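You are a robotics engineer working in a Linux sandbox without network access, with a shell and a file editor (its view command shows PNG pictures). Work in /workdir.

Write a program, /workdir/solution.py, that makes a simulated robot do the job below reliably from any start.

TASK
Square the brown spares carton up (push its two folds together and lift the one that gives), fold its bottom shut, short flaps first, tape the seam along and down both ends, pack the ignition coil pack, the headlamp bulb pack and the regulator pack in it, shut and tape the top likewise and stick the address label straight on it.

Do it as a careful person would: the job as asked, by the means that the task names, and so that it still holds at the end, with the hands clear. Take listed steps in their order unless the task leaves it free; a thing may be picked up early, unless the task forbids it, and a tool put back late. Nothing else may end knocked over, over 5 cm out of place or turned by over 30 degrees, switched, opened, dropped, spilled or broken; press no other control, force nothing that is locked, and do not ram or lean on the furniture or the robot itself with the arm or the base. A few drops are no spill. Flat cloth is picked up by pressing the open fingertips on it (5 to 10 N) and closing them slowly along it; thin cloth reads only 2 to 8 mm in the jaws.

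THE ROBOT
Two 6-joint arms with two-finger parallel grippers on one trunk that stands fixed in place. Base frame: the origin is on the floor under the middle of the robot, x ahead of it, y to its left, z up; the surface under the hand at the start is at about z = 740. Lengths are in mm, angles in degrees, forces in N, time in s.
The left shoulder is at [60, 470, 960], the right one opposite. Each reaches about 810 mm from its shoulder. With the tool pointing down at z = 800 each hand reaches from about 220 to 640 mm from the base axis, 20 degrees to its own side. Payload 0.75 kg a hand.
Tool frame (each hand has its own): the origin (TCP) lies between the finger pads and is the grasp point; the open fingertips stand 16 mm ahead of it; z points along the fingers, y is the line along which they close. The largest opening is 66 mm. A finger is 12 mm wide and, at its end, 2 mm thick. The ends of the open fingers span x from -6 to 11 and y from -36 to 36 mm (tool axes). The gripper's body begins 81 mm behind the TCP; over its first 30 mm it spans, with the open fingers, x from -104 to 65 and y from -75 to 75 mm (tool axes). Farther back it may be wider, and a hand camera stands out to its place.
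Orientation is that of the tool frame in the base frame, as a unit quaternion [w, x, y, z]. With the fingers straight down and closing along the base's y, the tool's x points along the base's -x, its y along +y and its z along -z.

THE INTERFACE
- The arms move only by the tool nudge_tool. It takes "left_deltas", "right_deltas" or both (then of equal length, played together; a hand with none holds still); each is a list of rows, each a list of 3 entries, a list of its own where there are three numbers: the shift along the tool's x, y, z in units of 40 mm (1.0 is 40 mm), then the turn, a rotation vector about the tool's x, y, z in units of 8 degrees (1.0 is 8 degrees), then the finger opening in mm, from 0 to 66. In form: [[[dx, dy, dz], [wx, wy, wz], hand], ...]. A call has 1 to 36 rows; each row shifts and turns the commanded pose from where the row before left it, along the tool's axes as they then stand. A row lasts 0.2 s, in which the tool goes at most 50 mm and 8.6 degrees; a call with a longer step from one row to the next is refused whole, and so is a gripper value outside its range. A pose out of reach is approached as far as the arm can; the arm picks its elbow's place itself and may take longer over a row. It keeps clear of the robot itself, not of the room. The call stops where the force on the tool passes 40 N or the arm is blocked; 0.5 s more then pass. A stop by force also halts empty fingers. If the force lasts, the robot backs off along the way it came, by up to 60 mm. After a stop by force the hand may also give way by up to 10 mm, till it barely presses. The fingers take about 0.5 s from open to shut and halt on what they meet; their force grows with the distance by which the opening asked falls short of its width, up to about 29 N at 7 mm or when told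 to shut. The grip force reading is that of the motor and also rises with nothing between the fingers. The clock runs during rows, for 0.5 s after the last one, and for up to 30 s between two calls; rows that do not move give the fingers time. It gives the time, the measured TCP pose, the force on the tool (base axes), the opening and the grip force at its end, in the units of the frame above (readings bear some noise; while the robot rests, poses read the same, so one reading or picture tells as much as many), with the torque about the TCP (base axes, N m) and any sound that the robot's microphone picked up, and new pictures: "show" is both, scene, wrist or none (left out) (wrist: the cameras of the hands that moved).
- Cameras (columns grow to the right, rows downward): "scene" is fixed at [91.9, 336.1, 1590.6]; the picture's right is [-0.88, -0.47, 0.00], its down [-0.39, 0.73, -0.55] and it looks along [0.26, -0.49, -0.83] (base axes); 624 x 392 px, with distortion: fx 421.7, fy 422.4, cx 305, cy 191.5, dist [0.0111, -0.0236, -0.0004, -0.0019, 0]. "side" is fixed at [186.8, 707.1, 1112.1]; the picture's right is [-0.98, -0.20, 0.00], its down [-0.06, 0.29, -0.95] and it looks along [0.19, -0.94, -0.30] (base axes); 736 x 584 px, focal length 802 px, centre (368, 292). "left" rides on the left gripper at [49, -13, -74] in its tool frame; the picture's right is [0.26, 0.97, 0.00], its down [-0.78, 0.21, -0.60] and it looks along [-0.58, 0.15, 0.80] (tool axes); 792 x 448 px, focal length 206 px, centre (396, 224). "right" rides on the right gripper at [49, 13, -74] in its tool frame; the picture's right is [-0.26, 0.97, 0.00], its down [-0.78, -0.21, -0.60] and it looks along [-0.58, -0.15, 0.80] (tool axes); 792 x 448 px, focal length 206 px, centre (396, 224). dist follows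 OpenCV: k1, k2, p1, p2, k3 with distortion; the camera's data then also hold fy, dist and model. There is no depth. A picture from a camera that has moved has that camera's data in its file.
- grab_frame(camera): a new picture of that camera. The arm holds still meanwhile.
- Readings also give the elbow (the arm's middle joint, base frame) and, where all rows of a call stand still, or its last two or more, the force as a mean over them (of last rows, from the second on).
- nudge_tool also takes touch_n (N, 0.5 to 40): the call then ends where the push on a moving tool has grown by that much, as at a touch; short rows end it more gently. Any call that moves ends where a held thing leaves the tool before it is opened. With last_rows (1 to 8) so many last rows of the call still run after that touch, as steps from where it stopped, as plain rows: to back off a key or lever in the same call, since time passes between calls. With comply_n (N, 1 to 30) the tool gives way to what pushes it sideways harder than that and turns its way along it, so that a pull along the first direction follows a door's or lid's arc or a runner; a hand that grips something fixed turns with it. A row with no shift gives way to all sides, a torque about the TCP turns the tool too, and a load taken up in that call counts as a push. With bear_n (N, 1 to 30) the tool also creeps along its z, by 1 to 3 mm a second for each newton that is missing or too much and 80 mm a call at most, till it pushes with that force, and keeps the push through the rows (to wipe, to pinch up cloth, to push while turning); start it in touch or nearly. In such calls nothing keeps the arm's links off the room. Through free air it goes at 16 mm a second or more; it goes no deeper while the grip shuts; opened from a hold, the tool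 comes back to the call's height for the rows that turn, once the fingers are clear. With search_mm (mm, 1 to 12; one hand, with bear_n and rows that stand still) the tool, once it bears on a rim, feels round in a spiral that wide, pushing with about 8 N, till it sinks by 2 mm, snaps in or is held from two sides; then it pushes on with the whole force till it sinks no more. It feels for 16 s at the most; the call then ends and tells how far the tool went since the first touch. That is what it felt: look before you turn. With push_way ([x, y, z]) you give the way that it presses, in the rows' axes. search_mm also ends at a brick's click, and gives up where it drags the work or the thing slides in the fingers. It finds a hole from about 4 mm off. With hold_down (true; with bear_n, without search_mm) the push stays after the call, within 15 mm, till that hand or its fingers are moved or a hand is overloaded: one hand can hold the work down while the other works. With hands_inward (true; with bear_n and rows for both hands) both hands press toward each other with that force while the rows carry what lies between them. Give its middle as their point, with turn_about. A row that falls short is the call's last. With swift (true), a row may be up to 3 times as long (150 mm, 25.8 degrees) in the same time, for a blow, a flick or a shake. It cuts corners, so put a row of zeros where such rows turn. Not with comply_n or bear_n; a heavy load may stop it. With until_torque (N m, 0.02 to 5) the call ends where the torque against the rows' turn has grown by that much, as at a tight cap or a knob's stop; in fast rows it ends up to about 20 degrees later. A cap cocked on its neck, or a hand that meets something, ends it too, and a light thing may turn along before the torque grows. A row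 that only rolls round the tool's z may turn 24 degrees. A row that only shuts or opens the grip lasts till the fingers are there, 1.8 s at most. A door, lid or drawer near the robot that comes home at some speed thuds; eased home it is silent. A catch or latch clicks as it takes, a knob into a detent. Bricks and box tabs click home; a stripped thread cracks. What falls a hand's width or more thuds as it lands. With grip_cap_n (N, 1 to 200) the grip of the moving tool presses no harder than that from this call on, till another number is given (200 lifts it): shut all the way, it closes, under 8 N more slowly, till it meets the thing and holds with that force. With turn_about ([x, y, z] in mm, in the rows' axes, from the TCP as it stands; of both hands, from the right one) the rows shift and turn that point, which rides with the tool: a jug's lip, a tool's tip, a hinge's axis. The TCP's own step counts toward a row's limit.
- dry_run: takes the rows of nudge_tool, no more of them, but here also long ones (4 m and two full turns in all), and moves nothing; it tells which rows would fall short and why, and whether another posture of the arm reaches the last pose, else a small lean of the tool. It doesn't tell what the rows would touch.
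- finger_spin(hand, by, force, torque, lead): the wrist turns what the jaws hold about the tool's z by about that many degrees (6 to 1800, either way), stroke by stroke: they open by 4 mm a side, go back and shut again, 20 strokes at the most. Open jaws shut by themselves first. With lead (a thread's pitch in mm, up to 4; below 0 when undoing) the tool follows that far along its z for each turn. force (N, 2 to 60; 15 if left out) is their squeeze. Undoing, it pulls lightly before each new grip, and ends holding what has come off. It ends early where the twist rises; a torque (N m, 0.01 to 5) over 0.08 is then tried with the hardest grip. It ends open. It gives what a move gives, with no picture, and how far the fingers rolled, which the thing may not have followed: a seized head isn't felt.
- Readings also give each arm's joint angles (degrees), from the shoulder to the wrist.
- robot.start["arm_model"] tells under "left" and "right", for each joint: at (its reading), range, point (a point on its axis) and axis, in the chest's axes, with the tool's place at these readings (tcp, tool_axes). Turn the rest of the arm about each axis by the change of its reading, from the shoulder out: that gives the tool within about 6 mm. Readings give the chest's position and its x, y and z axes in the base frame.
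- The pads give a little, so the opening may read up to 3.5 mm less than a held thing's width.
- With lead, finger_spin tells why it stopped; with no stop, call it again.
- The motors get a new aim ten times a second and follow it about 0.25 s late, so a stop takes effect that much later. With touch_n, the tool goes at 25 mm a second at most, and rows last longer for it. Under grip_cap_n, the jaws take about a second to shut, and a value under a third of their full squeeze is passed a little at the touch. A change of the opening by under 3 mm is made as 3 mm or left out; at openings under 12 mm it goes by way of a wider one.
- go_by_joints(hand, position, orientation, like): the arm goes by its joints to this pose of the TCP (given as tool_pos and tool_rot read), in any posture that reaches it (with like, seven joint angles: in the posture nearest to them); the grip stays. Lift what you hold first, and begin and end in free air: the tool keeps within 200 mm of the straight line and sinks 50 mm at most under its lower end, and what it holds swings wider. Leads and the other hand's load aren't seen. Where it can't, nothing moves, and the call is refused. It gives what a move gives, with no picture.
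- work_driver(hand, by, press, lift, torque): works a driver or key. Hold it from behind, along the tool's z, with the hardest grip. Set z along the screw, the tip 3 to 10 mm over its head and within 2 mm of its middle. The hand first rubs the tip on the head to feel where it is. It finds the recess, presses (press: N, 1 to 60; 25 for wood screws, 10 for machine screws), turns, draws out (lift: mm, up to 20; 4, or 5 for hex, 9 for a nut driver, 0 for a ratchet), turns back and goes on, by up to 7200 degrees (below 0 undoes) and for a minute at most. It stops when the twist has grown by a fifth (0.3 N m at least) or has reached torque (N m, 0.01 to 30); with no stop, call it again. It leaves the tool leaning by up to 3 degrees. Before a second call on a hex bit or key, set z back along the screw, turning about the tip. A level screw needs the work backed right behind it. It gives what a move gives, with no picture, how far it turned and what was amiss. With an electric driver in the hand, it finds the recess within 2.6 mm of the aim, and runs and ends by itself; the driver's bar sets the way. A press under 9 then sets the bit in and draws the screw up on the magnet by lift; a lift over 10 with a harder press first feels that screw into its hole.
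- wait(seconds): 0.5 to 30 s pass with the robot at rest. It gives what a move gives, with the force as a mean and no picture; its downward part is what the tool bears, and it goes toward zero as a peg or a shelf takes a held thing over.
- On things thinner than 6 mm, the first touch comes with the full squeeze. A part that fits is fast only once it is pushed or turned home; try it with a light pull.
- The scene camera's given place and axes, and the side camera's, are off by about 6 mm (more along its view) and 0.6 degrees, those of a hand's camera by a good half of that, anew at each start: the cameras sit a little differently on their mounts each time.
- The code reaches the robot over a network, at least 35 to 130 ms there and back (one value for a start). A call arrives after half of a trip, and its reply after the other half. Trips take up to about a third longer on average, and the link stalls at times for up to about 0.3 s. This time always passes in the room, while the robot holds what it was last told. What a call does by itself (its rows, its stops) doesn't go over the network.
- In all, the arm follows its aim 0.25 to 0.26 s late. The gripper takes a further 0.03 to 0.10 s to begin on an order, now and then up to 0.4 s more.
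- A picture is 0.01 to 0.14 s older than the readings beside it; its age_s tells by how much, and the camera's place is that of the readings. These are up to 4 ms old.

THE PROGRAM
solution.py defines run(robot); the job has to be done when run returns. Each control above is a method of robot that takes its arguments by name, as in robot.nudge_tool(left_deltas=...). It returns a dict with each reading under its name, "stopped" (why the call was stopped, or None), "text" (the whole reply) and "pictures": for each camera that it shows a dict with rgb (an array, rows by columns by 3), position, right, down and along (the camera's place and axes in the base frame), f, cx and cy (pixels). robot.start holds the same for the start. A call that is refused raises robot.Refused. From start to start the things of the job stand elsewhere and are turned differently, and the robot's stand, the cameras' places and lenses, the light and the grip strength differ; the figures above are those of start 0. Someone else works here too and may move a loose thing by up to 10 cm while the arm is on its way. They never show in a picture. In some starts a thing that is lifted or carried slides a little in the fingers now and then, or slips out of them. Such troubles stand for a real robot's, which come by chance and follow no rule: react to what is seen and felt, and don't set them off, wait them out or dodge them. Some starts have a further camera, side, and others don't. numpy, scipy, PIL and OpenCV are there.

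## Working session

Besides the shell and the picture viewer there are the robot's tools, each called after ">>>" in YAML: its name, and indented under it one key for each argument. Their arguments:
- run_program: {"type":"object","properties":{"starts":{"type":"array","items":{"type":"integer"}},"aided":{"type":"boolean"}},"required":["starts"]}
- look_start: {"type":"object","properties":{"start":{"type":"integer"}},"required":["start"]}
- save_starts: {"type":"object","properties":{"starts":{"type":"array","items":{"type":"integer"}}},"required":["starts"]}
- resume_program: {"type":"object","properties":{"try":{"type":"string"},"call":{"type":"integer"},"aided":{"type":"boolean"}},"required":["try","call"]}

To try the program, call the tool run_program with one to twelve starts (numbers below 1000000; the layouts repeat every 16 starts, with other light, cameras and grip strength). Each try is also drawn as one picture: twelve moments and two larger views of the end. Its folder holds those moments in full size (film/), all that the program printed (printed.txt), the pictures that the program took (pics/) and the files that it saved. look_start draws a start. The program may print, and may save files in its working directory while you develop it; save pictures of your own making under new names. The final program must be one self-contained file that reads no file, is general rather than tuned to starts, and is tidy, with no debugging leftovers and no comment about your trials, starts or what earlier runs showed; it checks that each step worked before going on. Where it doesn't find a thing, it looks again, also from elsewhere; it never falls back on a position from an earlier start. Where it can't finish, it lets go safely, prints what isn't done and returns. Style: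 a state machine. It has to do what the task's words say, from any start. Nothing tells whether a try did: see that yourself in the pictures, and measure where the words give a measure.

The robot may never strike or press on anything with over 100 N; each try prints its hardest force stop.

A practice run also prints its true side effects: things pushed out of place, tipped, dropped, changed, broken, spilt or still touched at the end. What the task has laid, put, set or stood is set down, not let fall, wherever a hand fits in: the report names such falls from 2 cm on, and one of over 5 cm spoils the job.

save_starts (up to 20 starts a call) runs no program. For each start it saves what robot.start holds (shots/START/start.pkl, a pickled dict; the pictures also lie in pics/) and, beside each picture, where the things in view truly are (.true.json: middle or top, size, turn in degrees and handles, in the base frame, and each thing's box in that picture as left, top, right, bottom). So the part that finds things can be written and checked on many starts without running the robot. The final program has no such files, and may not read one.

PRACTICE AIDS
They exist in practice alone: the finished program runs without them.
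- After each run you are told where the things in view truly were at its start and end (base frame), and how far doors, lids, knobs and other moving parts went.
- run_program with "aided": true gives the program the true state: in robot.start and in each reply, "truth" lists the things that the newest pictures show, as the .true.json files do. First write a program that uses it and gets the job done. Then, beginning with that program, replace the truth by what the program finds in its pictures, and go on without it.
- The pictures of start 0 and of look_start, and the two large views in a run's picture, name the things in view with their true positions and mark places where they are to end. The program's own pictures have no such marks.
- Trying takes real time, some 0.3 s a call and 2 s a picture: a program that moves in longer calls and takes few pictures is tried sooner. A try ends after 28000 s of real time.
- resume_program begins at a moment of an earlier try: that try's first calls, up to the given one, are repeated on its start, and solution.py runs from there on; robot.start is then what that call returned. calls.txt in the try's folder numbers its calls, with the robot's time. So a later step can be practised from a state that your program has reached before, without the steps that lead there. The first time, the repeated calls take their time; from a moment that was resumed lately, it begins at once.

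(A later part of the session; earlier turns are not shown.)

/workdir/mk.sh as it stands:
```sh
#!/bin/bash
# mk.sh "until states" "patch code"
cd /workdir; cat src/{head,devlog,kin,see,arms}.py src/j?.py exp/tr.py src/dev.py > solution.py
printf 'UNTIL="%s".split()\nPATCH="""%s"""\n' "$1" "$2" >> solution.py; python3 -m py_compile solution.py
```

>>> resume_program:
  try: "122_start52"
  call: 140
  aided: true

```text
start 52: the program ran to its end; ended at 451 s after 116 calls; force stops 0; side effects: none; picture: runs/124_start52/film.png
truly, at the start (base frame, mm): brown spares carton middle [420.0, -65.0, 742.0], turned -81.0 degrees; ignition coil pack middle [370.0, 323.0, 770.0], turned -104.0 degrees; brown spares carton inside top [376.0, -72.0, 818.0], turned -81.0 degrees; headlamp bulb pack middle [300.0, 229.0, 771.0], turned -104.0 degrees; regulator pack middle [387.0, 207.0, 767.0], turned -104.0 degrees; address label middle [534.0, 213.0, 815.0], turned -111.0 degrees; brown spares carton left bottom flap middle [331.0, -44.0, 748.0], turned to 0.0 degrees (shut 90.0, open 0.0); small goods board middle [353.0, 257.0, 744.0], turned -104.0 degrees; brown spares carton front bottom flap middle [333.0, -79.0, 742.0], turned to 0.0 degrees (shut 90.0, open 0.0); brown spares carton left wall middle [415.0, -31.0, 748.0], turned to 2.0 degrees (shut 90.0, open 0.0); label feeder middle [558.0, 204.0, 777.0], turned -111.0 degrees; brown spares carton back bottom flap middle [356.0, -227.0, 751.0], turned to 0.0 degrees (shut 90.0, open 0.0); brown spares carton left top flap middle [499.0, -18.0, 748.0], turned to 0.0 degrees (shut 90.0, open 0.0); brown spares carton back wall middle [443.0, -213.0, 751.0], turned to 178.0 degrees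 (shut 90.0, open 0.0); brown spares carton front top flap middle [508.0, -52.0, 742.0], turned to 0.0 degrees (shut 90.0, open 0.0); brown spares carton back top flap middle [531.0, -200.0, 751.0], turned to 0.0 degrees (shut 90.0, open 0.0)
truly, at the end (base frame, mm): brown spares carton middle [310.0, -245.0, 866.0], turned -41.0 degrees; ignition coil pack middle [370.0, 323.0, 770.0], turned -104.0 degrees; brown spares carton inside top [361.0, -188.0, 911.0], turned -41.0 degrees; headlamp bulb pack middle [300.0, 229.0, 771.0], turned -104.0 degrees; regulator pack middle [387.0, 207.0, 767.0], turned -104.0 degrees; address label middle [534.0, 213.0, 815.0], turned -111.0 degrees; brown spares carton right bottom flap middle [419.0, -237.0, 911.0], turned to 93.5 degrees (shut 90.0, open 0.0); brown spares carton back bottom flap middle [391.0, -163.0, 917.0], turned to 90.4 degrees (shut 90.0, open 0.0); brown spares carton right wall middle [447.0, -264.0, 866.0], turned to 87.4 degrees (shut 90.0, open 0.0); brown spares carton front bottom flap middle [335.0, -217.0, 917.0], turned to 90.4 degrees (shut 90.0, open 0.0); brown spares carton left bottom flap middle [307.0, -142.0, 910.0], turned to 94.3 degrees (shut 90.0, open 0.0); brown spares carton left wall middle [279.0, -116.0, 866.0], turned to 87.4 degrees (shut 90.0, open 0.0); brown spares carton back wall middle [416.0, -134.0, 866.0], turned to 92.6 degrees (shut 90.0, open 0.0); brown spares carton right top flap middle [447.0, -264.0, 782.0], turned to -0.0 degrees (shut 90.0, open 0.0); brown spares carton left top flap middle [279.0, -116.0, 782.0], turned to -0.0 degrees (shut 90.0, open 0.0); brown spares carton back top flap middle [416.0, -134.0, 778.0], turned to -0.2 degrees (shut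 90.0, open 0.0)
truly, parts that move: brown spares carton left bottom flap turns from 90 (shut) to 0 (open) degrees: 0 at the start, 0 to 94.6 on the way, 94.3 at the end; brown spares carton front bottom flap turns from 90 (shut) to 0 (open) degrees: 0 at the start, 0 to 90.4 on the way, 90.4 at the end; brown spares carton left wall turns from 90 (shut) to 0 (open) degrees: 2 at the start, 2 to 87.4 on the way, 87.4 at the end; brown spares carton back bottom flap turns from 90 (shut) to 0 (open) degrees: 0 at the start, 0 to 90.4 on the way, 90.4 at the end; brown spares carton left top flap turns from 90 (shut) to 0 (open) degrees: 0 at the start, 0 to 0 on the way, -0 at the end; brown spares carton back wall turns from 90 (shut) to 0 (open) degrees: 178 at the start, 92.6 to 178 on the way, 92.6 at the end; brown spares carton front top flap turns from 90 (shut) to 0 (open) degrees: 0 at the start, 0 to 1.2 on the way, 1.2 at the end; brown spares carton back top flap turns from 90 (shut) to 0 (open) degrees: 0 at the start, -1.3 to 0.6 on the way, -0.2 at the end
```

```bash
cd /workdir; cat runs/124_start52/log.txt | grep -v "^   T " | cut -c1-170 | tail -40
```

```text
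resumed (np.float64(0.20000000000004547), '/workdir/runs/122_start52/job.pkl')
== recover call 140 t=290 real=0
== find_gun call 143 t=294 real=3
   gun 438 -478 16 0.68
== take_gun call 150 t=309 real=17
   found 154 [435.4, -479.3, 15.6] [1.3 1.3] 0.55
   handle 16.0 0.78
== aim_gun call 166 t=332 real=40
   held 169 [60.3  0.1  0.2  8.2  0.3  3.8] 0.61
   held 174 [59.8  0.7 -0.1  6.2 -0.1  5.6] 0.64
   found 177 [370.3, -182.9, -41.6, 87.8, 44.9, 46.5, 92.7, 98.9] [1. 1.] 0.69
== hold_flaps call 170 t=342 real=60
== tape call 180 t=350 real=68
   >> 186 heard: rip
   >> 189 heard: rip
   >> 191 heard: rip
   >> 194 heard: rip, rip
== tape_on call 194 t=367 real=96
   >> 203 heard: rip, rip, rip
   held 206 [59.6  0.8 -0.3  1.7 -0.3  6.8] 0.72
   >> 214 heard: rip
   >> 217 heard: rip
== cut call 217 t=399 real=150
   >> 223 heard: snap
== put_gun call 225 t=409 real=165
   held 231 [62.9  0.3  0.3 -2.   0.1  8.2] 0.61
== check_tape call 243 t=438 real=203
   found 250 [367.9, -182.7, -41.6, 86.4, 89.7, 89.3, 90.0, 90.0] [0.9 0.8] 0.55
cover | 9 9 9 9 9 9 9 9 9 9 9 9 9 9 9 9 9 9 9 9 9 | 9 9 9 9 | 9 9 9 8
== swing call 247 t=449 real=216
== end call 256 t=449 real=216
```

```bash
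cd /workdir; grep -n "^==" runs/122_start55/log.txt | sed -n '22,36p' | cut -c1-80; ./mk.sh "" "AIDED=True; UNTIL=['spread']"; cat src/j6.py
```

```text
131:== cut call 207 t=418 real=653
135:== put_gun call 211 t=427 real=666
142:== check_tape call 220 t=452 real=697
146:== swing call 222 t=463 real=709
151:== flip call 237 t=481 real=728
157:== shift_box call 246 t=510 real=765
161:== place_box call 253 t=523 real=781
162:== pack call 256 t=529 real=789
169:== pack call 270 t=554 real=816
175:== recover call 278 t=567 real=830
176:== find_pack call 285 t=572 real=834
179:== pack call 294 t=588 real=852
185:== recover call 302 t=601 real=868
186:== find_pack call 311 t=606 real=871
189:== pack call 320 t=623 real=890

AHEAD={BLUE:18,YELLOW:0,GREEN:0}; SLOTS=((-31,747),(25,747),(-3,792))
TABLE_TOP=Shape([(V(500,0,TABLE-20),np.eye(3),V(600,1200,20),GREY)])
class Pack:
    """A pack as it lies: x holds its middle's x and y, its yaw, its middle's height, its pitch and its roll."""
    def __init__(s,kind,size,x): s.kind,s.size,s.x=kind,size,x
    def at(s,x): return Pack(s.kind,s.size,x)
    def resting(s,x,level): return s.at(V(*x[:3],level+s.size[2]/2,0,0))
    def reversed(s): return s.at(s.x*[1,1,1,1,-1,-1]+[0,0,180,0,0,0])
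    def pose(s): return s.x[[0,1,3]],turn(Z,s.x[2])@turn(Y,s.x[4])@turn(X,s.x[5])
    def shape(s): return Shape([(*s.pose(),s.size/2,s.kind)])
    def stowing_hold(s): return V(20,AHEAD[s.kind],13)
    def grasp(s,hold,up=0,push=None):
        """Waypoint of a hand; hold is its tilt and how far ahead of the middle and how deep its fingertips are."""
        c,R=s.pose(); return tip(c+R@V(hold[1],0,s.size[2]/2-hold[2]+up),R@tilted(X,hold[0]))+(None,push)
    def in_hand(s,hold):
        """The held pack in the tool frame."""
        G=tilted(X,hold[0]).T; return block(s.size,s.kind).placed(Z*16-G@V(hold[1],0,s.size[2]-hold[2]),G)
    def room(s,hand,hold,things):
        """The least of the joints' slack and the hand's clearance on the way down to the pack."""
        poses=[s.grasp(hold,up) for up in(60,30,0)]; room=min(slack(hand,poses),spare_reach(hand,*poses[0][:2])-4)
        return room if room<5 else min(room,clearance(things,[w[:2]+(s.size[1]+10,) for w in poses]))
def tumbled_pack(views,kind,near):
    """Search all the ways in which a pack could lie near a place for the one that best covers its colour."""
    gains=[]
    for view in views:
        own=view.material(kind); hidden=np.max([view.dark]+[view.colour(k) for k in PACKS if k!=kind],0)
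        gain=own-.5*(1-own)*(1-hidden); gains.append(cv2.resize(gain,None,fx=.5,fy=.5,interpolation=cv2.INTER_AREA)/(view.f[0]*40/norm(near-view.p))**2)
    def misfit(x,size):
        c,R=Pack(kind,size,x).pose(); corners=c+CORNERS*size/2@R.T; total=abs(corners[:,2].min()-TABLE-5)/400
        for view,gain in zip(views,gains):
            mask=cv2.fillConvexPoly(np.zeros(gain.shape,np.uint8),cv2.convexHull(np.int32(view.project(corners)*8-8)),1,8,4)
            total-=gain[mask>0].sum()
        return total
    bounds=[(near[0]-50,near[0]+50),(near[1]-50,near[1]+50),(-100,100),(TABLE+15,TABLE+85),(-50,50),(-45,45)]
    found=[(differential_evolution(misfit,bounds,(size,),maxiter=50,popsize=10,seed=0,polish=False),size) for size in(PACKS[kind],PACKS[kind][[0,2,1]])]
    best,size=min(found,key=lambda f:f[0].fun); return Pack(kind,size,best.x)
class Packing:
    """Putting the packs into the carton."""
    def level(s,x): return TABLE+9*(BOARD(s.places['board']).distance(V(x[0],x[1],TABLE+1)[None])<0)
    def around(s,pack):
        """What stands round a pack."""
        things=STAND+TABLE_TOP+upright(FEEDER,TABLE)(s.places['label'])+THINGS['label'](s.places['label'])+upright(block((227,157,178),CARD),TABLE)(s.places['box'])
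        return sum((other.shape() for other in s.unpacked if other.kind!=pack.kind),things+THINGS['gun'](s.places['gun']))
    def grasps(s,hand,pack,holds):
        """Room, pack and hold of each way in which the hand could take the pack, the roomiest first."""
        things=s.around(pack); ways=[(way.room(hand,hold,things),way,hold) for hold in holds for way in(pack,pack.reversed())]
        return sorted((way for way in ways if way[0]>4),key=lambda way:-way[0])
    def relay(s,hand,pack):
        """The hand's best grasp and the place to which it can bring the pack for the right hand to stow."""
        things=s.around(pack); board=BOARD(s.places['board']); plans=[]
        first=(s.grasps(hand,pack,[V(tilt,0,20) for tilt in(15,25,35)]) or s.grasps(hand,pack,[V(tilt,ahead,14) for tilt in range(-15,46,10) for ahead in(0,-18,18)]))[:6]
        for y in(V(a,b,yaw) for a in range(290,500,20) for b in range(-130,171,20) for yaw in range(-160,180,20) if first):
            z=s.level(y); goal=pack.resting(y,z); hold=pack.stowing_hold()
            if spare_reach('right',*goal.grasp(hold,60)[:2])<8: continue
            outline=goal.shape().edges(); middle=upright(block((50,pack.size[1],1),pack.kind),TABLE)(y).corners(); outline[:,2]=np.maximum(outline[:,2],TABLE+20)
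            if outline[:,0].min()<265 or (board.distance(outline*[1,1,0]+Z*TABLE)<6 if z==TABLE else any(s.level(p)==TABLE for p in middle)): continue
            room=min(things.distance(outline)-4,goal.room('right',hold,things),15)
            if room>4: plans+=[(min(room,g[0]+4,way.room(hand,g[2],things))-norm(y[:2]-pack.x[:2])/200,*g[1:],way) for g in first for way in(goal,goal.reversed())]
        best=max(plans,key=lambda plan:plan[0],default=(0,))
        if best[0]>1.5: print('relay',hand,round(best[0]),I(best[1].x),best[2],I(best[3].x)); return best[1:]
    def pick(s,hand,pack,hold):
        """Look again from above, then take the pack and lift it; false if it has been moved."""
        A=s.arms; other='left' if hand=='right' else 'right'; s.unpacked=[pack]+[p for p in s.unpacked if p.kind!=pack.kind]
        A.play({hand:A.over(hand,*pack.grasp(hold,60)[:2],940,min(66,pack.size[1]+16)),other:A.over(other,*fk(other,PARKS[0]),940)})
        flat=not pack.x[4:].any(); moved=(lambda x:pack.resting(x,s.level(x))) if flat else pack.at
        x=s.locate('pack',lambda x:moved(x).shape(),[pack.x[:3] if flat else pack.x],(8,8,6) if flat else(8,8,6,4,4,4),('scene',hand),pack.pose()[0],940)
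        s.unpacked[0]=seen=moved(x); s.tell('k0',('scene',hand))
        if norm(seen.x[:2]-pack.x[:2])>12 or abs(seen.x[2]-pack.x[2])>10: return False
        for up in(40,hold[2]+8,5,0):
            A.approach(**{hand:[seen.grasp(hold,up)]})
            if up<=5 and A.error(hand)[2]>6.5: raise Trouble('a finger has come down on the pack')
        A.grip(hand,0,12); s.tell()
        if abs(A.opening(hand)+1.5-pack.size[1])>4.5: raise Trouble('the pack is not in the fingers')
        A.carry(hand,1.2,pack.in_hand(hold).corners()); A.shift(hand,Z*60,15); return True
    def find_held(s,hand,pack,hold):
        """How the pack now sits in the fingers."""
        view=s.view(hand); pose=s.arms.pose(hand)
        fits=[fit([view],lambda x:pack.in_hand(x).placed(*pose),hold+d,(6,6,4),(10,7,4,3)) for d in(O,X*8,-X*8,Y*8,-Y*8,-Z*6)]
        seen,_,share=fits[0] if fits[0][2]>.48 else max(fits,key=lambda f:f[2])
        print('   held',s.robot.n,np.round(seen,1),round(share,2))
        return seen if share>.3 else hold
    def set_down(s,hand,goal,hold):
        A=s.arms; A.path(hand,[goal.grasp(hold,5),goal.grasp(hold,-1,-Z*3)],4,free=()); s.tell('k2',('scene',hand))
        A.carry(hand); A.grip(hand,goal.size[1]+9,200,2)
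    def pack(s):
        """Take the next pack: the flattest one last, and with the right hand if it can; else a hand passes one on."""
        if not s.unpacked: s.tick('packing'); return 'spread'
        order=sorted(s.unpacked,key=lambda pack:(pack.x[3]<TABLE+40,pack.kind))
        for pack in order:
            if (pack.kind!=GREEN or len(order)==1) and (ways:=s.grasps('right',pack,[pack.stowing_hold()])): return 'stow' if s.pick('right',*ways[0][1:]) else 'pack'
            for hand in SIDE:
                if plan:=s.relay(hand,pack): return s.pass_on(hand,*plan)
        raise Trouble('no hand can get at a pack')
    def pass_on(s,hand,pack,hold,goal):
        A=s.arms
        if s.pick(hand,pack,hold):
            A.play({hand:A.over(hand,*goal.grasp(hold,25)[:2],max([TABLE+54]+[p.shape().corners()[:,2].max() for p in s.unpacked[1:]])+14)}); hold=s.find_held(hand,pack,hold); s.set_down(hand,goal,hold)
            A.path(hand,[goal.grasp(hold,60,O)],15); s.unpacked[0]=goal
        return 'pack'
    def over_carton(s,rim,pack,along,hold,level):
        """Waypoint of the right hand, more upright than it will set the pack down, so that its camera passes the flap."""
        return pack.resting(V(*rim.at(max(along,-15),17-AHEAD[pack.kind],0)[:2],rim.yaw+90),level).grasp(hold-X*8,0,O)
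    def in_carton(s,kind):
        """Whether the right hand, which is over the carton, sees the pack in it."""
        rim=Rim(s.places['box'],s.end); seen=s.view('right').shows(kind,np.array([rim.at(a,b,-40) for a in range(-100,101,5) for b in range(-70,71,5)]))
        print('   inside',round(seen.mean(),3)); return seen.mean()>.02
    def stow(s):
        """Lower the pack into its place in the carton."""
        A=s.arms; h='right'; pack=s.unpacked[0]; along,z=SLOTS[-len(s.unpacked)]; hold=pack.stowing_hold(); rim=Rim(s.places['box'],s.end); old=rim.c
        entry=lambda level:s.over_carton(rim,pack,along,hold,level)
        A.play({h:A.over(h,*entry(945)[:2],930)}); hold=s.find_held(h,pack,hold); rim=s.find_box(3); s.tell('k1',('scene',h))
        if norm(rim.c-old)>25: return 'stow'
        hold=np.clip(hold,pack.stowing_hold()-(3,10,9),pack.stowing_hold()+(4,7,3)); goal=pack.resting(V(*rim.at(along,23-AHEAD[pack.kind],0)[:2],rim.yaw+90),z)
        A.approach(right=[entry(935),entry(900)]); A.path(h,[entry(870)],15); A.path(h,[entry(z+45)],10,free=()); s.tell('k3',('scene','side'))
        A.path(h,[goal.grasp(hold,20)],8,3,free=()); s.set_down(h,goal,hold)
        A.path(h,[goal.grasp(hold,20,O),entry(z+45),entry(945)],12,3,free=()); s.tell('k4',('scene',h))
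        if not s.in_carton(pack.kind): raise Trouble('the pack is not in the carton')
        s.unpacked.pop(0); return 'pack'
    def find_pack(s):
        """After a mishap: find the pack in the carton or on the table, however it lies, and see where the others now are."""
        A=s.arms; pack=s.unpacked[0]; rim=Rim(s.places['box'],s.end)
        A.play({'left':A.over('left',*fk('left',PARKS[0]),940,66),'right':A.over('right',*s.over_carton(rim,pack,0,pack.stowing_hold(),945)[:2],940,66)})
        if s.in_carton(pack.kind): s.unpacked.pop(0); return 'pack'
        s.unpacked=s.sort_out(s.look_round(lambda scene:patch([scene],pack.kind,60,TABLE+35,PACK_AREA),940)[0],pack.kind); return 'pack'
    def sort_out(s,views,kind):
        """The packs that are left, beginning with the fallen one, which lies flat unless it clearly leans."""
        near=patch(views,kind,60,TABLE+35,PACK_AREA); views=[view for view in views if view.shows(kind,near+CORNERS*12).mean()>.15]
        if not views: raise Trouble('the pack is not to be seen')
        pack=tumbled_pack(views,kind,near)
        def flat(pack,x,beside,*wide):
            alone=lambda x:pack.resting(x,s.level(x)).shape(); make=lambda x:sum((other.shape() for other in beside),alone(x))
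            x,_,share=max((fit(views,make,y,(8,8,6)) for y in(x[:3],search(views,alone,x[:3],*wide),search(views,make,x[:3],0,4,30,6))),key=lambda f:f[2])
            return share,pack.resting(x,s.level(x))
        others=[seen if share>.4 else other for other in s.unpacked[1:] for share,seen in[flat(other,other.x,[pack],24,4,24,6)]]
        x,_,share=fit(views,lambda x:sum((other.shape() for other in others),pack.at(x).shape()),pack.x,(6,6,6,6,6,6),(8,6,4,3))
        found=[flat(Pack(kind,size,None),x,others,52,4,90,7.5) for size in(pack.size,pack.size[[0,2,1]])]
        if np.abs(pack.resting(x,s.level(x)).x-x).max()>5.5: found.append((share-.08/len(s.unpacked),pack.at(x)))
        print('tumbled',I(pack.x),*[f'| {I(p.x)} {p.size[1]} {a:.2f}' for a,p in found],[I(o.x[:3]) for o in others])
        share,pack=max(found,key=lambda f:f[0])
        if share<.3: raise Trouble('the pack is not to be seen')
        return [pack]+others
```

>>> resume_program:
  try: "122_start55"
  call: 278
  aided: true

```text
start 55: the program ran to its end; ended at 734 s after 153 calls; force stops 1, the hardest at 40 N; side effects: none; picture: runs/125_start55/film.png
truly, at the start (base frame, mm): brown spares carton middle [447.0, -124.0, 742.0], turned -87.0 degrees; ignition coil pack middle [340.0, 198.0, 770.0], turned -8.0 degrees; brown spares carton inside top [402.0, -126.0, 818.0], turned -87.0 degrees; headlamp bulb pack middle [441.0, 138.0, 771.0], turned -8.0 degrees; regulator pack middle [453.0, 227.0, 767.0], turned -8.0 degrees; address label middle [590.0, 185.0, 815.0], turned -63.0 degrees; brown spares carton left bottom flap middle [361.0, -93.0, 748.0], turned to 0.0 degrees (shut 90.0, open 0.0); brown spares carton front bottom flap middle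 [358.0, -128.0, 742.0], turned to 0.0 degrees (shut 90.0, open 0.0); brown spares carton back bottom flap middle [365.0, -278.0, 751.0], turned to 0.0 degrees (shut 90.0, open 0.0); brown spares carton left wall middle [445.0, -89.0, 748.0], turned to 2.0 degrees (shut 90.0, open 0.0); brown spares carton back wall middle [454.0, -274.0, 751.0], turned to 178.0 degrees (shut 90.0, open 0.0); small goods board middle [408.0, 188.0, 744.0], turned -8.0 degrees; brown spares carton left top flap middle [530.0, -85.0, 748.0], turned to 0.0 degrees (shut 90.0, open 0.0); brown spares carton front top flap middle [536.0, -120.0, 742.0], turned to 0.0 degrees (shut 90.0, open 0.0); brown spares carton back top flap middle [543.0, -269.0, 751.0], turned to 0.0 degrees (shut 90.0, open 0.0); label feeder middle [613.0, 197.0, 777.0], turned -63.0 degrees
truly, at the end (base frame, mm): brown spares carton middle [328.0, -238.0, 792.0], turned 134.0 degrees; ignition coil pack middle [369.0, -155.0, 767.0], turned 134.0 degrees; headlamp bulb pack middle [415.0, -185.0, 769.0], turned -137.0 degrees; regulator pack middle [393.0, -169.0, 808.0], turned -136.0 degrees; address label middle [590.0, 185.0, 815.0], turned -63.0 degrees; brown spares carton back top flap middle [435.0, -126.0, 881.0], turned to -0.5 degrees (shut 90.0, open 0.0); brown spares carton front top flap middle [328.0, -238.0, 881.0], turned to -0.9 degrees (shut 90.0, open 0.0); brown spares carton right top flap middle [304.0, -102.0, 877.0], turned to -0.1 degrees (shut 90.0, open 0.0); brown spares carton left top flap middle [459.0, -263.0, 877.0], turned to -0.0 degrees (shut 90.0, open 0.0); brown spares carton back wall middle [434.0, -127.0, 792.0], turned to 92.6 degrees (shut 90.0, open 0.0);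 brown spares carton right wall middle [304.0, -101.0, 792.0], turned to 87.4 degrees (shut 90.0, open 0.0); brown spares carton left wall middle [459.0, -263.0, 792.0], turned to 87.4 degrees (shut 90.0, open 0.0); brown spares carton back bottom flap middle [407.0, -153.0, 742.0], turned to 90.3 degrees (shut 90.0, open 0.0); brown spares carton front bottom flap middle [356.0, -211.0, 742.0], turned to 90.3 degrees (shut 90.0, open 0.0); brown spares carton right bottom flap middle [331.0, -128.0, 746.0], turned to 90.0 degrees (shut 90.0, open 0.0); brown spares carton left bottom flap middle [431.0, -237.0, 746.0], turned to 90.0 degrees (shut 90.0, open 0.0)
truly, parts that move: brown spares carton left bottom flap turns from 90 (shut) to 0 (open) degrees: 0 at the start, 0 to 172 on the way, 90 at the end; brown spares carton front bottom flap turns from 90 (shut) to 0 (open) degrees: 0 at the start, -3.8 to 90.5 on the way, 90.3 at the end; brown spares carton back bottom flap turns from 90 (shut) to 0 (open) degrees: 0 at the start, -8.9 to 90.4 on the way, 90.3 at the end; brown spares carton left wall turns from 90 (shut) to 0 (open) degrees: 2 at the start, 2 to 135 on the way, 87.4 at the end; brown spares carton back wall turns from 90 (shut) to 0 (open) degrees: 178 at the start, 45 to 178 on the way, 92.6 at the end; brown spares carton left top flap turns from 90 (shut) to 0 (open) degrees: 0 at the start, 0 to 0 on the way, -0 at the end; brown spares carton front top flap turns from 90 (shut) to 0 (open) degrees: 0 at the start, -0.9 to 2.2 on the way, -0.9 at the end; brown spares carton back top flap turns from 90 (shut) to 0 (open) degrees: 0 at the start, -1.3 to 1.7 on the way, -0.5 at the end
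```

```bash
cd /workdir; cat runs/125_start55/log.txt | grep -v "^   T " | cut -c1-170 | tail -50; grep -n "STOP" runs/122_start55/log.txt | cut -c1-200
```

```text
resumed (np.float64(0.3000000000001819), '/workdir/runs/122_start55/job.pkl')
== recover call 278 t=567 real=0
== find_pack call 281 t=572 real=4
   inside 0.0
tumbled 304 15 22 764 4 5 | 304 15 25 761 0 0 45.0 0.74 | 303 16 25 762 0 0 42.0 0.65 ['435 137 -7', '449 226 -8']
== pack call 290 t=589 real=22
   found 294 [306.6, 16.1, 24.7] [1.  1.1] 0.87
== stow call 303 t=605 real=38
   held 305 [19.5 16.1 16. ] 0.84
   found 308 [378.8, -183.7, -45.9, 92.9, 3.6, 0.1, -2.4, -2.2] [1.1 1.2] 0.55
   inside 0.133
== pack call 322 t=622 real=65
relay left 14 435 137 -7 772 0 0 [15.  0. 20.] 430 30 260 762 0 0
   found 328 [436.1, 136.1, -7.2] [1.  1.1] 0.8
   held 339 [13.7 -2.1 20.8] 0.64
== pack call 344 t=647 real=95
   found 347 [434.0, 35.1, 440.9] [1.1 1. ] 0.71
== stow call 356 t=660 real=108
   held 358 [18.9 -3.4 13.9] 0.57
   found 361 [381.1, -184.5, -45.8, 92.7, 2.1, 0.4, -6.5, -1.3] [1.1 1.2] 0.53
   inside 0.08
== pack call 375 t=679 real=138
relay left 13 449 226 -8 767 0 0 [15.  0. 20.] 410 50 260 758 0 0
   found 381 [449.7, 225.3, -7.3] [1. 1.] 0.81
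   held 392 [15.1 -0.8 20. ] 0.75
== pack call 397 t=702 real=167
   found 400 [413.8, 55.3, 440.1] [1.1 1.1] 0.63
== stow call 409 t=716 real=178
   held 411 [20.9 -0.6 11.9] 0.63
   found 414 [380.6, -184.0, -45.7, 93.0, 2.0, -0.8, -5.2, -1.7] [1.1 1.2] 0.51
   inside 0.089
== pack call 428 t=733 real=204
== spread call 428 t=733 real=204
== end call 431 t=733 real=204
74:  STOP 141 stopped in row 8 (right hand): the held thing left the tool; the commanded pose is now the measured one
172:  STOP 278 stopped in row 1 (right hand): the force on the tool passed its limit at 40 N (the readings are from after the stop); the commanded pose is now the me
```

```bash
cd /workdir; sed -n 50,105p runs/122_start55/log.txt | cut -c1-190; cat src/j3.py
```

```text
== short_flaps call 102 t=204 real=317
   found 106 [343.3, -174.2, -47.2, 85.9, 0.7, -1.7, 10.4, 48.9] [0.8 0.8] 0.58
   U  l e -1 -5 -1 f -1 2 0 g66 r e 1 -1 0 f 1 0 -1 g66
== crease_short call 103 t=210 real=352
   found 110 [342.7, -173.9, -46.7, 86.2, 3.4, -1.4, 13.2, 47.9] [1.1 1. ] 0.44
   U  l e 0 4 -1 f 0 0 0 g66 r e 2 0 -2 f -1 0 1 g46
   U  l e 0 4 -2 f 0 0 0 g66 r e 0 -1 3 f 2 1 -7 g46
   U  l e 0 5 -2 f 0 0 0 g66 r e 1 -2 1 f 0 2 -4 g46
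   U d1 l e 0 5 -1 f 0 0 0 g66 r e 1 -1 0 f 0 0 -1 g7
   U  l e 0 5 -1 f 0 -1 0 g66 r e 1 -2 -2 f 0 0 2 g46
== short_flaps call 118 t=251 real=405
   found 122 [338.5, -181.9, -41.9, 88.3, 1.0, -0.5, 3.1, 104.4] [0.8 0.8] 0.52
   U  l e 1 -1 0 f -1 1 1 g66 r e 0 0 1 f 0 0 -1 g66
   U s4 l e 3 0 -1 f 0 0 1 g66 r e -2 4 -3 f -1 -1 2 g66
   U s6 l e 3 1 -2 f 1 -1 1 g66 r e -3 2 -3 f 0 1 2 g66
   U s9 l e 2 1 -4 f 1 -1 -2 g66 r e -2 2 0 f 0 2 -1 g66
   U sh l e 1 1 -2 f 0 0 -3 g66 r e -2 2 -1 f -2 2 0 g66
   found 132 [333.1, -174.0, -38.4, 87.1, -0.4, 0.5, 49.4, 95.5] [0.8 0.8] 0.57
   U  l e 2 0 -2 f 0 0 1 g66 r e 0 0 -1 f 0 0 2 g66
== crease_short call 129 t=274 real=444
   found 136 [335.2, -173.2, -38.9, 88.2, -4.4, -1.5, 49.6, 101.5] [0.9 0.9] 0.56
   U  l e 2 3 1 f 0 -1 -1 g66 r e 1 1 -3 f -1 0 1 g46
   U  l e 2 4 3 f 0 -2 -2 g66 r e 1 -1 3 f 0 2 -7 g46
   U  l e 2 4 3 f 1 -2 -2 g66 r e -1 -1 -1 f 0 1 -2 g46
  STOP 141 stopped in row 8 (right hand): the held thing left the tool; the commanded pose is now the measured one
   U d-1 l e 2 4 4 f 1 -3 -2 g66 r e 0 0 0 f 0 1 -2 g8
   U  l e 2 4 4 f 1 -2 -2 g66 r e 0 -1 0 f 1 2 -1 g46
== long_flaps call 144 t=297 real=473
   found 148 [335.2, -175.6, -38.6, 87.3, 0.4, -1.1, 94.5, 100.3] [0.8 0.9] 0.61
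   U  l e 0 2 -10 f -1 1 2 g66 r e 0 1 -2 f 0 0 0 g66
== shift_box call 145 t=299 real=478
   found 152 [331.1, -172.6, -38.6, 89.6, -0.4, -1.2, 93.3, 98.2] [1. 1.] 0.47
   U f4 l e 0 -2 -2 f -1 0 1 g66 r e -2 -2 1 f 1 1 -1 g50
   U  l e 0 -2 0 f 0 -1 0 g66 r e -2 1 0 f 1 0 1 g2
== place_box call 155 t=312 real=494
== long_flaps call 158 t=318 real=503
   found 162 [366.8, -188.4, -44.8, 86.7, 2.2, -0.8, 93.0, 97.7] [0.9 0.9] 0.64
   U  l e 5 3 -5 f 0 -1 0 g66 r e 1 -1 3 f 1 1 -2 g66
   U lo l e -1 0 -3 f -4 -7 0 g65 r e -2 1 -2 f 2 -1 2 g66
   U lo l e 2 2 0 f -2 -10 -4 g65 r e 0 -1 -3 f 2 2 0 g66
   U lo l e 0 0 -1 f -2 -8 -6 g65 r e 1 0 -2 f 1 1 -1 g66
   U lo l e -2 0 -5 f -2 -4 -5 g66 r e 0 -1 -1 f 2 2 -5 g66
   U lo l e -4 -2 -1 f 1 0 -7 g66 r e -1 -1 -2 f 0 0 -5 g66
   found 173 [364.8, -183.1, -44.8, 90.8, 48.1, 46.7, 89.4, 90.8] [1. 1.] 0.74
   U  l e -1 1 -8 f -2 3 2 g66 r e -2 -2 -2 f 0 1 0 g66
== take_gun call 170 t=334 real=529
   found 176 [488.8, -446.4, 35.8] [1.2 1.3] 0.62
   U  l e 1 2 -2 f 0 -1 2 g66 r e 1 1 -2 f 0 -1 0 g50
   U  l e 1 2 1 f 0 -2 1 g66 r e 1 3 -1 f -3 -2 3 g22
   U g1 l e 1 1 1 f 1 -2 1 g66 r e -3 -1 -5 f -2 0 5 g22
   U g2 l e 1 2 2 f 1 -3 0 g66 r e 1 0 -3 f -2 0 2 g22
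== aim_gun call 183 t=358 real=550
   held 184 [58.8  0.5  0.3  5.5 -0.2 -0. ] 0.57
   U g3 l e -2 -1 -2 f 1 -2 -1 g66 r e 0 2 -4 f -2 -1 2 g22
   held 186 [58.6  0.2  0.2  4.7 -0.1  0.1] 0.65
   found 189 [364.6, -190.2, -44.6, 88.0, 46.1, 46.2, 93.5, 98.0] [0.8 0.9] 0.71

HEIGHT={'bottom':866.,'top':792.3}; FOLDED,CREASED=28,72
def standing(end):
    """Maker of the carton with that end up: x, y, yaw, the walls' angle and the four upper flaps' angles."""
    return lambda x:carton(x[3],x[4:8],[0 if end=='bottom' else 90]*4).placed(V(x[0],x[1],HEIGHT[end]),rz(np.radians(x[2])))
def footprint(x): return upright(block((227,157,5),CARD),TABLE)(x).edges()
def flap_point(angle,radius,off):
    """Inward and upward from its crease: a point just outside a flap; and the way into its face."""
    t=np.radians(angle); return radius*np.sin(t)-off*np.cos(t),radius*np.cos(t)+off*np.sin(t),V(np.cos(t),-np.sin(t))
class Rim:
    """The upper end of the standing carton; along runs to its far right end, across to its far left side."""
    def __init__(s,x,end):
        s.c=V(x[0],x[1],HEIGHT[end]+50.5); s.yaw=x[2]; s.along=heading(x[2]); s.across=np.cross(Z,s.along); s.askew=end=='bottom' and x[6:].max()<CREASED
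    def at(s,along,across,up): return s.c+s.along*along+s.across*across+Z*up
    def on_short(s,hand,inward,up,way=(0,0)):
        """While the tube is askew, one finger goes ahead outside its sharp corner and keeps it from folding up."""
        d=s.along*SIDE[hand]; p=s.at(0,0,up-3.5)+d*(inward-111.7); R=tilted(d,*((55,180) if hand=='left' else (np.interp(up,(55,105),(30,16)),0)))
        if s.askew:
            out=np.cross(d,Z); T=turn(Z,np.interp(inward,(10,32),(11,0))); p=p+out*np.interp(inward,(-13,-4),(23,14.5))+T@out*33; R=T@R
        return tip(p,R)+(66,d*way[0]+Z*way[1])
    def fold_short(s,hand):
        points=[flap_point(a,50,5) for a in np.linspace(0,88,14)]
        return [s.on_short(hand,i,u,way*min(4,1+k*.3)) for k,(i,u,way) in enumerate(points)]
    def back_short(s,hand):
        """A hand's waypoints for backing its end wall while the other hand folds."""
        return [s.on_short(hand,-4,-8,(min(4,1+k*.3),-1)) for k in range(14)]
    def astride(s,end,up,gap=46,clear=1,push=0):
        """The right hand astride an end wall: its inner finger on the short flap, its outer one that far clear of the wall."""
        return tip(s.at(end*(113.5+clear-gap/2),10,up-3.5),tilted(s.across,8))+(gap,-Z*push)
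    def on_wall(s,side,up,lean=0,push=0):
        """The right hand astride the middle of a long wall and its flap."""
        return tip(s.at(0,side*76.8,up),frame(-Z-s.across*side*np.radians(lean),s.along))+(None,-Z*push)
    def on_long(s,hand,inward,up,way=(0,0)):
        d=-s.across*SIDE[hand]; p=s.at(-50,0,up)+d*(inward-76.8)
        if hand=='right': return tip(p,tilted(d,28))+(66,d*way[0]+Z*way[1])
        R=tilted(heading(s.yaw-32),56); return tip(p-R[:,1]*33*np.sign(R[:,1]@d),R)+(66,d*way[0]+Z*way[1])
    def fold_long(s,hand,angle,push):
        inward,up,way=flap_point(angle,np.interp(angle,(0,45),(62,57)),5+angle/18); return s.on_long(hand,inward,up,way*push*min(1,.2+angle/15))
    def on_both(s,angle,push=0,up=0):
        """The left hand with one finger on each long flap, near their end."""
        inward,high,_=flap_point(angle,60,3.5); return tip(s.at(-80,0,high+up+4),tilted(s.along,45))+(min(66,2*(76.8-inward)),-Z*push)
    def beside_seam(s,up,push=0):
        """The left hand on the far flap, clear of the tape."""
        return tip(s.at(-45,52,up+11),tilted(heading(s.yaw-45),55))+(0,-Z*push)
class Folding:
    """Shutting the flaps of the end that is up."""
    def work_place(s):
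        """Where both hands reach the carton all round, clear of the board."""
        x=WORK[s.end].copy(); board=BOARD(s.places['board'])
        while x[1]>-250 and board.distance(footprint(x))<8: x[:2]-=(1.5,5)
        return x
    def place_box(s):
        """Slide and turn the tube, still pinched, to the place of work."""
        A=s.arms; x=s.places['box']; goal=np.r_[s.work_place(),x[3:]]; p,R=A.goal['right']; p=p+R[:,2]*16; c=V(x[0],x[1],p[2]); path=[]
        for k in np.linspace(0,1,14)[1:]:
            T=rz(np.radians(goal[2]-x[2])*k); path.append(tip(c+V(*(goal-x)[:2],0)*k+T@(p-c),T@R))
        A.path('right',path,free=()); A.grip('right',30,200); A.path('right',[(A.goal['right'][0]+Z*110,)],20)
        x[:3]=goal[:3]; return s.then
    def find_box(s,flaps=1.,variants=({},)):
        """Look for the standing carton; each variant is a guess at some of its angles."""
        x=s.places['box']; top=HEIGHT[s.end]+50; guesses=[V(*[v.get(i,a) for i,a in enumerate(x)]) for v in variants]
        s.places['box']=x=s.locate('carton',standing(s.end),guesses,(8,8,5,4,*[flaps]*4),('scene',*SIDE),V(x[0],x[1],top),top+100); return Rim(x,s.end)
    def spread(s):
        """Pinch a long wall through its flap and lean outward, so that this flap is out of the short flaps' way."""
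        A=s.arms; h='right'
        for side in(1,-1) if s.failed=='short_flaps' else(1,):
            rim=s.hover_over_wall(side); s.pinch_wall(rim,side,10)
            A.path(h,[rim.on_wall(side,0,0,3),rim.on_wall(side,0,7,3),rim.on_wall(side,0,7,3)],turn=2,free=()); s.tell('r0',('scene','side'))
            A.path(h,[rim.on_wall(side,0,3)],turn=2,free=()); A.grip(h,30,200); A.path(h,[rim.on_wall(side,110,3)],20); s.tell()
        return 'short_flaps'
    def hover_over_wall(s,side):
        A=s.arms; rim=Rim(s.places['box'],s.end)
        for _ in range(3):
            A.play({'right':A.over('right',*rim.on_wall(side,120)[:2],rim.c[2]+95,50),'left':A.over('left',*vantage('left',rim.c,430),rim.c[2]+95,66)})
            old,rim=rim,s.find_box(3); s.tell('f4',('scene','side'))
            if norm(rim.c-old.c)<25: return rim
        raise Trouble('the carton does not keep still')
    def pinch_wall(s,rim,side,force):
        A=s.arms; A.path('right',[rim.on_wall(side,95)]); A.path('right',[rim.on_wall(side,0)],15); A.grip('right',0,force); s.tell()
        if not 1<A.opening('right')<8: raise Trouble('the wall is not in the fingers')
    def shift_box(s):
        s.pinch_wall(s.hover_over_wall(-1),-1,20); return 'place_box'
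    def misplaced(s,most_turn):
        off=s.places['box'][:3]-s.work_place(); return norm(off[:2])>32 or abs(off[2])>most_turn
    def next_fold(s):
        angles=s.places['box'][6:]
        return 'crease_short' if ((angles>FOLDED)&(angles<CREASED)).any() else 'short_flaps' if angles.min()<CREASED else 'long_flaps'
    def find_short_flaps(s,walls,angles):
        """Look for the carton, trying these angles for its walls and for each short flap that is not yet creased."""
        left,right=[(a,) if a>CREASED else angles for a in s.places['box'][6:]]
        return s.find_box(2+len(angles),[{3:wall,6:a,7:b} for wall in walls for a in left for b in right])
    def short_flaps(s):
        """Fold both short flaps at once, so that the two pushes cancel; a hand whose flap is done backs its wall instead."""
        A=s.arms; rim=Rim(s.places['box'],s.end); old=rim.c; s.then='short_flaps'; again=s.failures['short_flaps']
        if s.misplaced(7): return 'shift_box'
        A.play({h:A.over(h,*rim.on_short(h,-45,108)[:2],rim.c[2]+92,66) for h in SIDE})
        rim=s.find_short_flaps((74,82,90) if rim.askew else(90,),(5,25,44) if again else(0,)); s.tell()
        if norm(rim.c-old)>25 or s.misplaced(7) or s.next_fold()!='short_flaps': return s.next_fold()
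        folded=dict(zip(SIDE,s.places['box'][6:]>CREASED)); ways={h:rim.back_short(h) if folded[h] else rim.fold_short(h) for h in SIDE}; up={h:-8 if folded[h] else 50 for h in SIDE}
        A.both(*[[rim.on_short(h,-42,up[h])] for h in SIDE]); A.both(*[[rim.on_short(h,-26,up[h])] for h in SIDE])
        A.both(*[[rim.on_short(h,-13,up[h])]+ways[h][:4] for h in SIDE],5,free=())
        for stage in(slice(4,6),slice(6,9),slice(9,None)):
            s.tell('s%d'%stage.start,('scene','side','left'))
            lag=(A.error('right')-A.error('left'))@rim.along
            if lag>36: raise Trouble('the short flaps do not give')
            if lag<3 and not again: raise Trouble('the short flaps were missed')
            A.both(*[ways[h][stage] for h in SIDE],free=())
        s.tell('sh',('scene','side','left'))
        back=lambda h:[(-8,-8),(-30,0),(-45,50)] if folded[h] else[flap_point(a,50,5)[:2] for a in(70,45)]+[(-10,75)]
        A.both(*[[rim.on_short(h,*w) for w in back(h)+[(-45,108)]] for h in SIDE],15,free=())
        slid=(s.find_short_flaps((87,),(44,8)).c-rim.c)@rim.along; s.tell()
        s.places['box'][6:]=[96 if folded[h] else 8 if slid*SIDE[h]>25 else 44 for h in SIDE]
        if s.places['box'][6:].min()<FOLDED: raise Trouble('the carton slid away from a short flap')
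        return 'crease_short'
    def crease_short(s):
        """Pinch a short flap against its wall, so that it springs back only to level."""
        A=s.arms; h='right'; end=1 if FOLDED<s.places['box'][7]<CREASED else -1; rim=Rim(s.places['box'],s.end); old=rim.c; at=lambda *w:rim.astride(end,*w); clear=11+3*s.failures['crease_short']
        A.play({h:A.over(h,*at(90,46,clear)[:2],rim.c[2]+85,46),'left':A.over('left',*vantage('left',rim.c,430),rim.c[2]+100)})
        rim=s.find_box(3,[{3:82},{3:90}]); s.tell()
        if norm(rim.c-old)>25: return 'crease_short'
        A.approach(right=[at(70,46,clear),at(48,46,clear)])
        for way in([at(-6,46,clear,3),at(-18,46,clear,3)],[at(-22,46,2,3),at(-34,46,1,3)]):
            A.path(h,way,6,free=()); s.tell()
            if A.error(h)[2]>11: raise Trouble('the fingers do not get down beside the end wall')
        with suppress(Dropped): A.path(h,[at(-34,gap,1,1) for gap in range(41,10,-5)],free=())
        A.grip(h,0,20); layers=A.opening(h)/3.5; s.tell(f'd{end}',('scene','side'))
        with suppress(Dropped): A.path(h,[at(-34,gap,1,1) for gap in range(16,47,5)],free=())
        A.path(h,[at(-6,46,3),at(95,46,9)],12,free=()); s.tell()
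        s.places['box'][7 if end>0 else 6]=96 if 1.5<layers<3 else 8 if .5<layers<=1.5 else 44
        if not 1.5<layers<3: raise Trouble('the short flap was not pinched')
        return s.next_fold()
    def long_flaps(s):
        """Fold both long flaps at once; they spring back to a tent."""
        A=s.arms; rim=Rim(s.places['box'],s.end)
        A.play({h:A.over(h,*rim.on_long(h,-35,115)[:2],rim.c[2]+92,66) for h in SIDE}); old=rim.c
        rim=s.find_box(3); s.tell()
        if s.misplaced(5.5) and s.places['box'][4:6].max()<15: s.then='long_flaps'; return 'shift_box'
        if norm(rim.c-old)>25: return 'long_flaps'
        for up in(90,62): A.both(*[[rim.on_long(h,-25,up)] for h in SIDE])
        push={'left':7,'right':6}
        for angles in((0,6,12,18),(24,30),(36,42),(49,56,63),(70,77,84,92)):
            A.both(*[[rim.fold_long(h,a,push[h]) for a in angles] for h in SIDE],free=()); s.tell('lo',('scene','side'))
            for h in SIDE: push[h]=np.clip(push[h]+A.error(h)@rim.across*SIDE[h]/4,5,12)
        A.both(*[[rim.on_long(h,*flap_point(a,57,8)[:2]) for a in(70,45)]+[rim.on_long(h,5,80),rim.on_long(h,-35,115)] for h in SIDE],15,free=())
        s.find_box(8,[{4:a,5:b} for a in(48,8) for b in(48,8)]); s.tell()
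        if s.places['box'][4:6].min()<36: raise Trouble('a long flap is not folded')
        s.tick(f'folding the {s.end}'); return 'take_gun'
WORK={'bottom':V(366,-182,-45.5),'top':V(380,-180,-46)}
```

```bash
cd /workdir; cat src/dev.py | cut -c1-260; cat sm.sh; cp -r src src_126; ./mk.sh "" ""
```

```text
import glob,traceback
class Proxy:
    def __init__(s,r): s.r=r; s.start=s.last=r.start; s.n=s.nt=0; s.Refused=r.Refused; s.truth={}; s.pics=0; s.note(r.start)
    def note(s,r):
        for t in r.get('truth') or []: s.truth[t['name'].replace('brown spares ','')]=dict(t,n=s.n)
    def __getattr__(s,name):
        f=getattr(s.r,name)
        def call(**k):
            r=f(**k); s.n+=1; s.note(r)
            if 't' in r: s.last=r; s.nt=s.n
            if name=='grab_frame':
                c=k['camera']; pickle.dump(dict(r['pictures'][c],truth=r.get('truth'),q={h:JOB.arms.raw(h) for h in SIDE}),open(f'p{s.n}_{c}.pkl','wb'))
            else:
                if r['stopped']: print('  STOP',s.n,r['stopped'][:150])
                for l in r['text'].split('\n'):
                    if 'heard' in l or 'out of reach' in l or 'fell short' in l or 'falls short' in l: print('   >>',s.n,l[:160])
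            return r
        return call
def _key(r): return (r['t'],*r['left_tool_pos'],*r['right_tool_pos'])
def I(v): return ' '.join(str(int(round(x))) for x in v)
def _tell(s,name=None,cams=('scene',)):
    r=s.robot; n=r.n
    if not AIDED and not (name or '').startswith('tr'):
        A=s.arms; return print('   U',name or '',*[f"{h[0]} e {I(A.error(h))} f {I(A.felt(h))} g{A.opening(h):.0f}" for h in SIDE])
    for c in cams:
        try: pic=r.grab_frame(camera=c)['pictures'][c]
        except Exception: continue
        if name: cv2.imwrite(name+{'scene':'c','side':'i','right':'r','left':'l'}[c]+'.png',pic['rgb'][:,:,::-1])
    T={k:t for k,t in r.truth.items() if t['n']>n}; A=s.arms
    try: c,B,th=truthbox(T); o=f"c {I(c)} l {np.degrees(np.arctan2(B[1,0],B[0,0])):.0f}/{np.degrees(np.arcsin(B[2,0])):.0f} hz {B[2,2]:.2f} th {th:.0f}"
    except Exception: o='-'
    fl=lambda e:'/'.join(str(round(T[k]['now'])) if (k:=f'carton {w} {e} flap') in T else '-' for w in('front','back','left','right'))
    if 'red tape gun' in T and A.load['right'][0]:
        g=T['red tape gun']; rim=Rim(s.places['box'],s.end); p,R=A.pose('right'); d=unit(V(*g['centre'])-g['handles'][0]); G0=R@gun_in_hand(V(62,0,0,0,0,3) if s.held is None else s.held)[1]
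        G=Rot.align_vectors([d,G0[:,1]],[unit(V(93.4,17,0)),Y],weights=[100,1])[0].as_matrix(); ro=V(*g['centre'])+G@V(135,-52,0)-(c+Z*50.5 if o!='-' else rim.c)
        o+=f" ro {I((ro@rim.along,ro@rim.across,ro[2]))} gt {I(logR(G0.T@G))}"
    print('   T',name or '',o,'B',fl('bottom'),'T',fl('top'),'|',*[f"{h[0]} e {I(A.error(h))} f {I(A.felt(h))} g{A.opening(h):.0f}" for h in SIDE])
def _felt(s,h):
    """The force that the hand exerts, from how far its joints trail their command."""
    q=s.raw(h); aim=ikn(h,*s.cmd[h],q)
    if aim is None: return O
    return np.linalg.lstsq(jac(h,q)[:3].T/STIFF[:,None],np.radians(aim+SAG-PLAY*s.way[h]-q-s.bend(h,q,np.zeros(6))),rcond=None)[0]
Arms.felt=_felt
def _safe(s,*a):
    try: _tell(s,*a)
    except Exception as e: print('   tell failed',repr(e)[:80])
Job.tell=_safe
_cal=Rig.calibrate
def _calibrate(s,views,places):
    p,sh=_cal(s,views,places); print('   cal',' '.join(f'{n}:{I(x)}' for n,x in p.items()),'|',I([100*a for a in sh.values()]),'| q',I(s.fix[6:12]),',',I(s.fix[18:24])); return p,sh
Rig.calibrate=_calibrate
def run(robot):
    global JOB,AIDED
    P=Proxy(robot); JOB=job=Job(P); states={}; AIDED='truth' in robot.start or any('truth' in x for x in [robot.start])
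    if robot.start['t']>0:
        best=(1e9 if 'PEEK' in PATCH else 40,None,None)
        for f in sorted(glob.glob('/workdir/runs/*/job.pkl'))[::-1]:
            try: d=pickle.load(open(f,'rb'))
            except Exception: continue
            for k in d:
                e=np.abs(np.array(k)-_key(robot.start)).max()
                if e<best[0]-1e-6: best=(e,f,d[k])
        j,a,r,P.n,P.truth,AIDED=pickle.loads(best[2]); job.__dict__.update(j); job.arms.__dict__.update(a); job.rig.__dict__.update(r); P.nt=P.n; print('resumed',best[:2])
        job.arms.__dict__.setdefault('below',{h:O[None] for h in SIDE}); exec(PATCH,globals())
        if 'PEEK' in PATCH: return
        job.unpacked=[Pack(*k) if isinstance(k,tuple) else Pack(k,PACKS[k],None).resting(job.places[k],job.level(job.places[k])) for k in job.unpacked]
        if not isinstance(job.gun_rest,tuple): job.gun_rest=None
    step=Job.step; t0=time.time()
    def hooked(s):
        s.arms.now={a:b for a,b in s.arms.now.items() if a not in('pictures','truth')}
        strip=lambda o:{a:[(p.kind,p.size,p.x) for p in b] if a=='unpacked' else b for a,b in o.__dict__.items() if a not in('robot','arms','rig')}
        if P.last is not robot.start: states[_key(P.last)]=pickle.dumps((strip(s),strip(s.arms),strip(s.rig),P.nt,P.truth,AIDED)); pickle.dump(states,open('job.pkl','wb'))
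        print(f"== {s.state} call {P.nt} t={P.last['t']:.0f} real={time.time()-t0:.0f}")
        if s.state in UNTIL and P.last is not robot.start: s.state=None; return
        step(s)
    Job.step=hooked
    try: job.work()
    except Exception: print(*[l[:150] for l in traceback.format_exc().split('\n') if l.strip() and not set(l)<=set(' ~^')][-6:],sep='\n'); job.tell('end',('scene','side'))
    print(f"== end call {P.n} t={P.last['t']:.0f} real={time.time()-t0:.0f}")
#!/bin/bash
# sm.sh run : summary per start
for d in /workdir/runs/$1_*; do echo "#${d##*/} $(grep '^==' $d/log.txt | awk '{print $2}' | tr '\n' ' ' | sed -E 's/short_flaps crease_short crease_short long_flaps/FOLD/g; s/take_gun aim_gun hold_flaps tape tape_on cut put_gun/TAPE/g; s/survey draw_near square upend place_box/ERECT/; s/swing flip shift_box place_box/TURN/; s/pack/p/g; s/take_label lay_label press_label/LABEL/')"
grep -E '^[a-z_]+: |Error|not done' $d/log.txt | cut -c1-130
[ -n "$2" ] && grep -E 'T t[01567]|snap' $d/log.txt | sed -E 's/.*T (t[0-9]).* ro ([-0-9 ]*) gt .*/\1 \2/; s/ *>> [0-9]* heard: //' | tr '\n' ';' && echo; done
```

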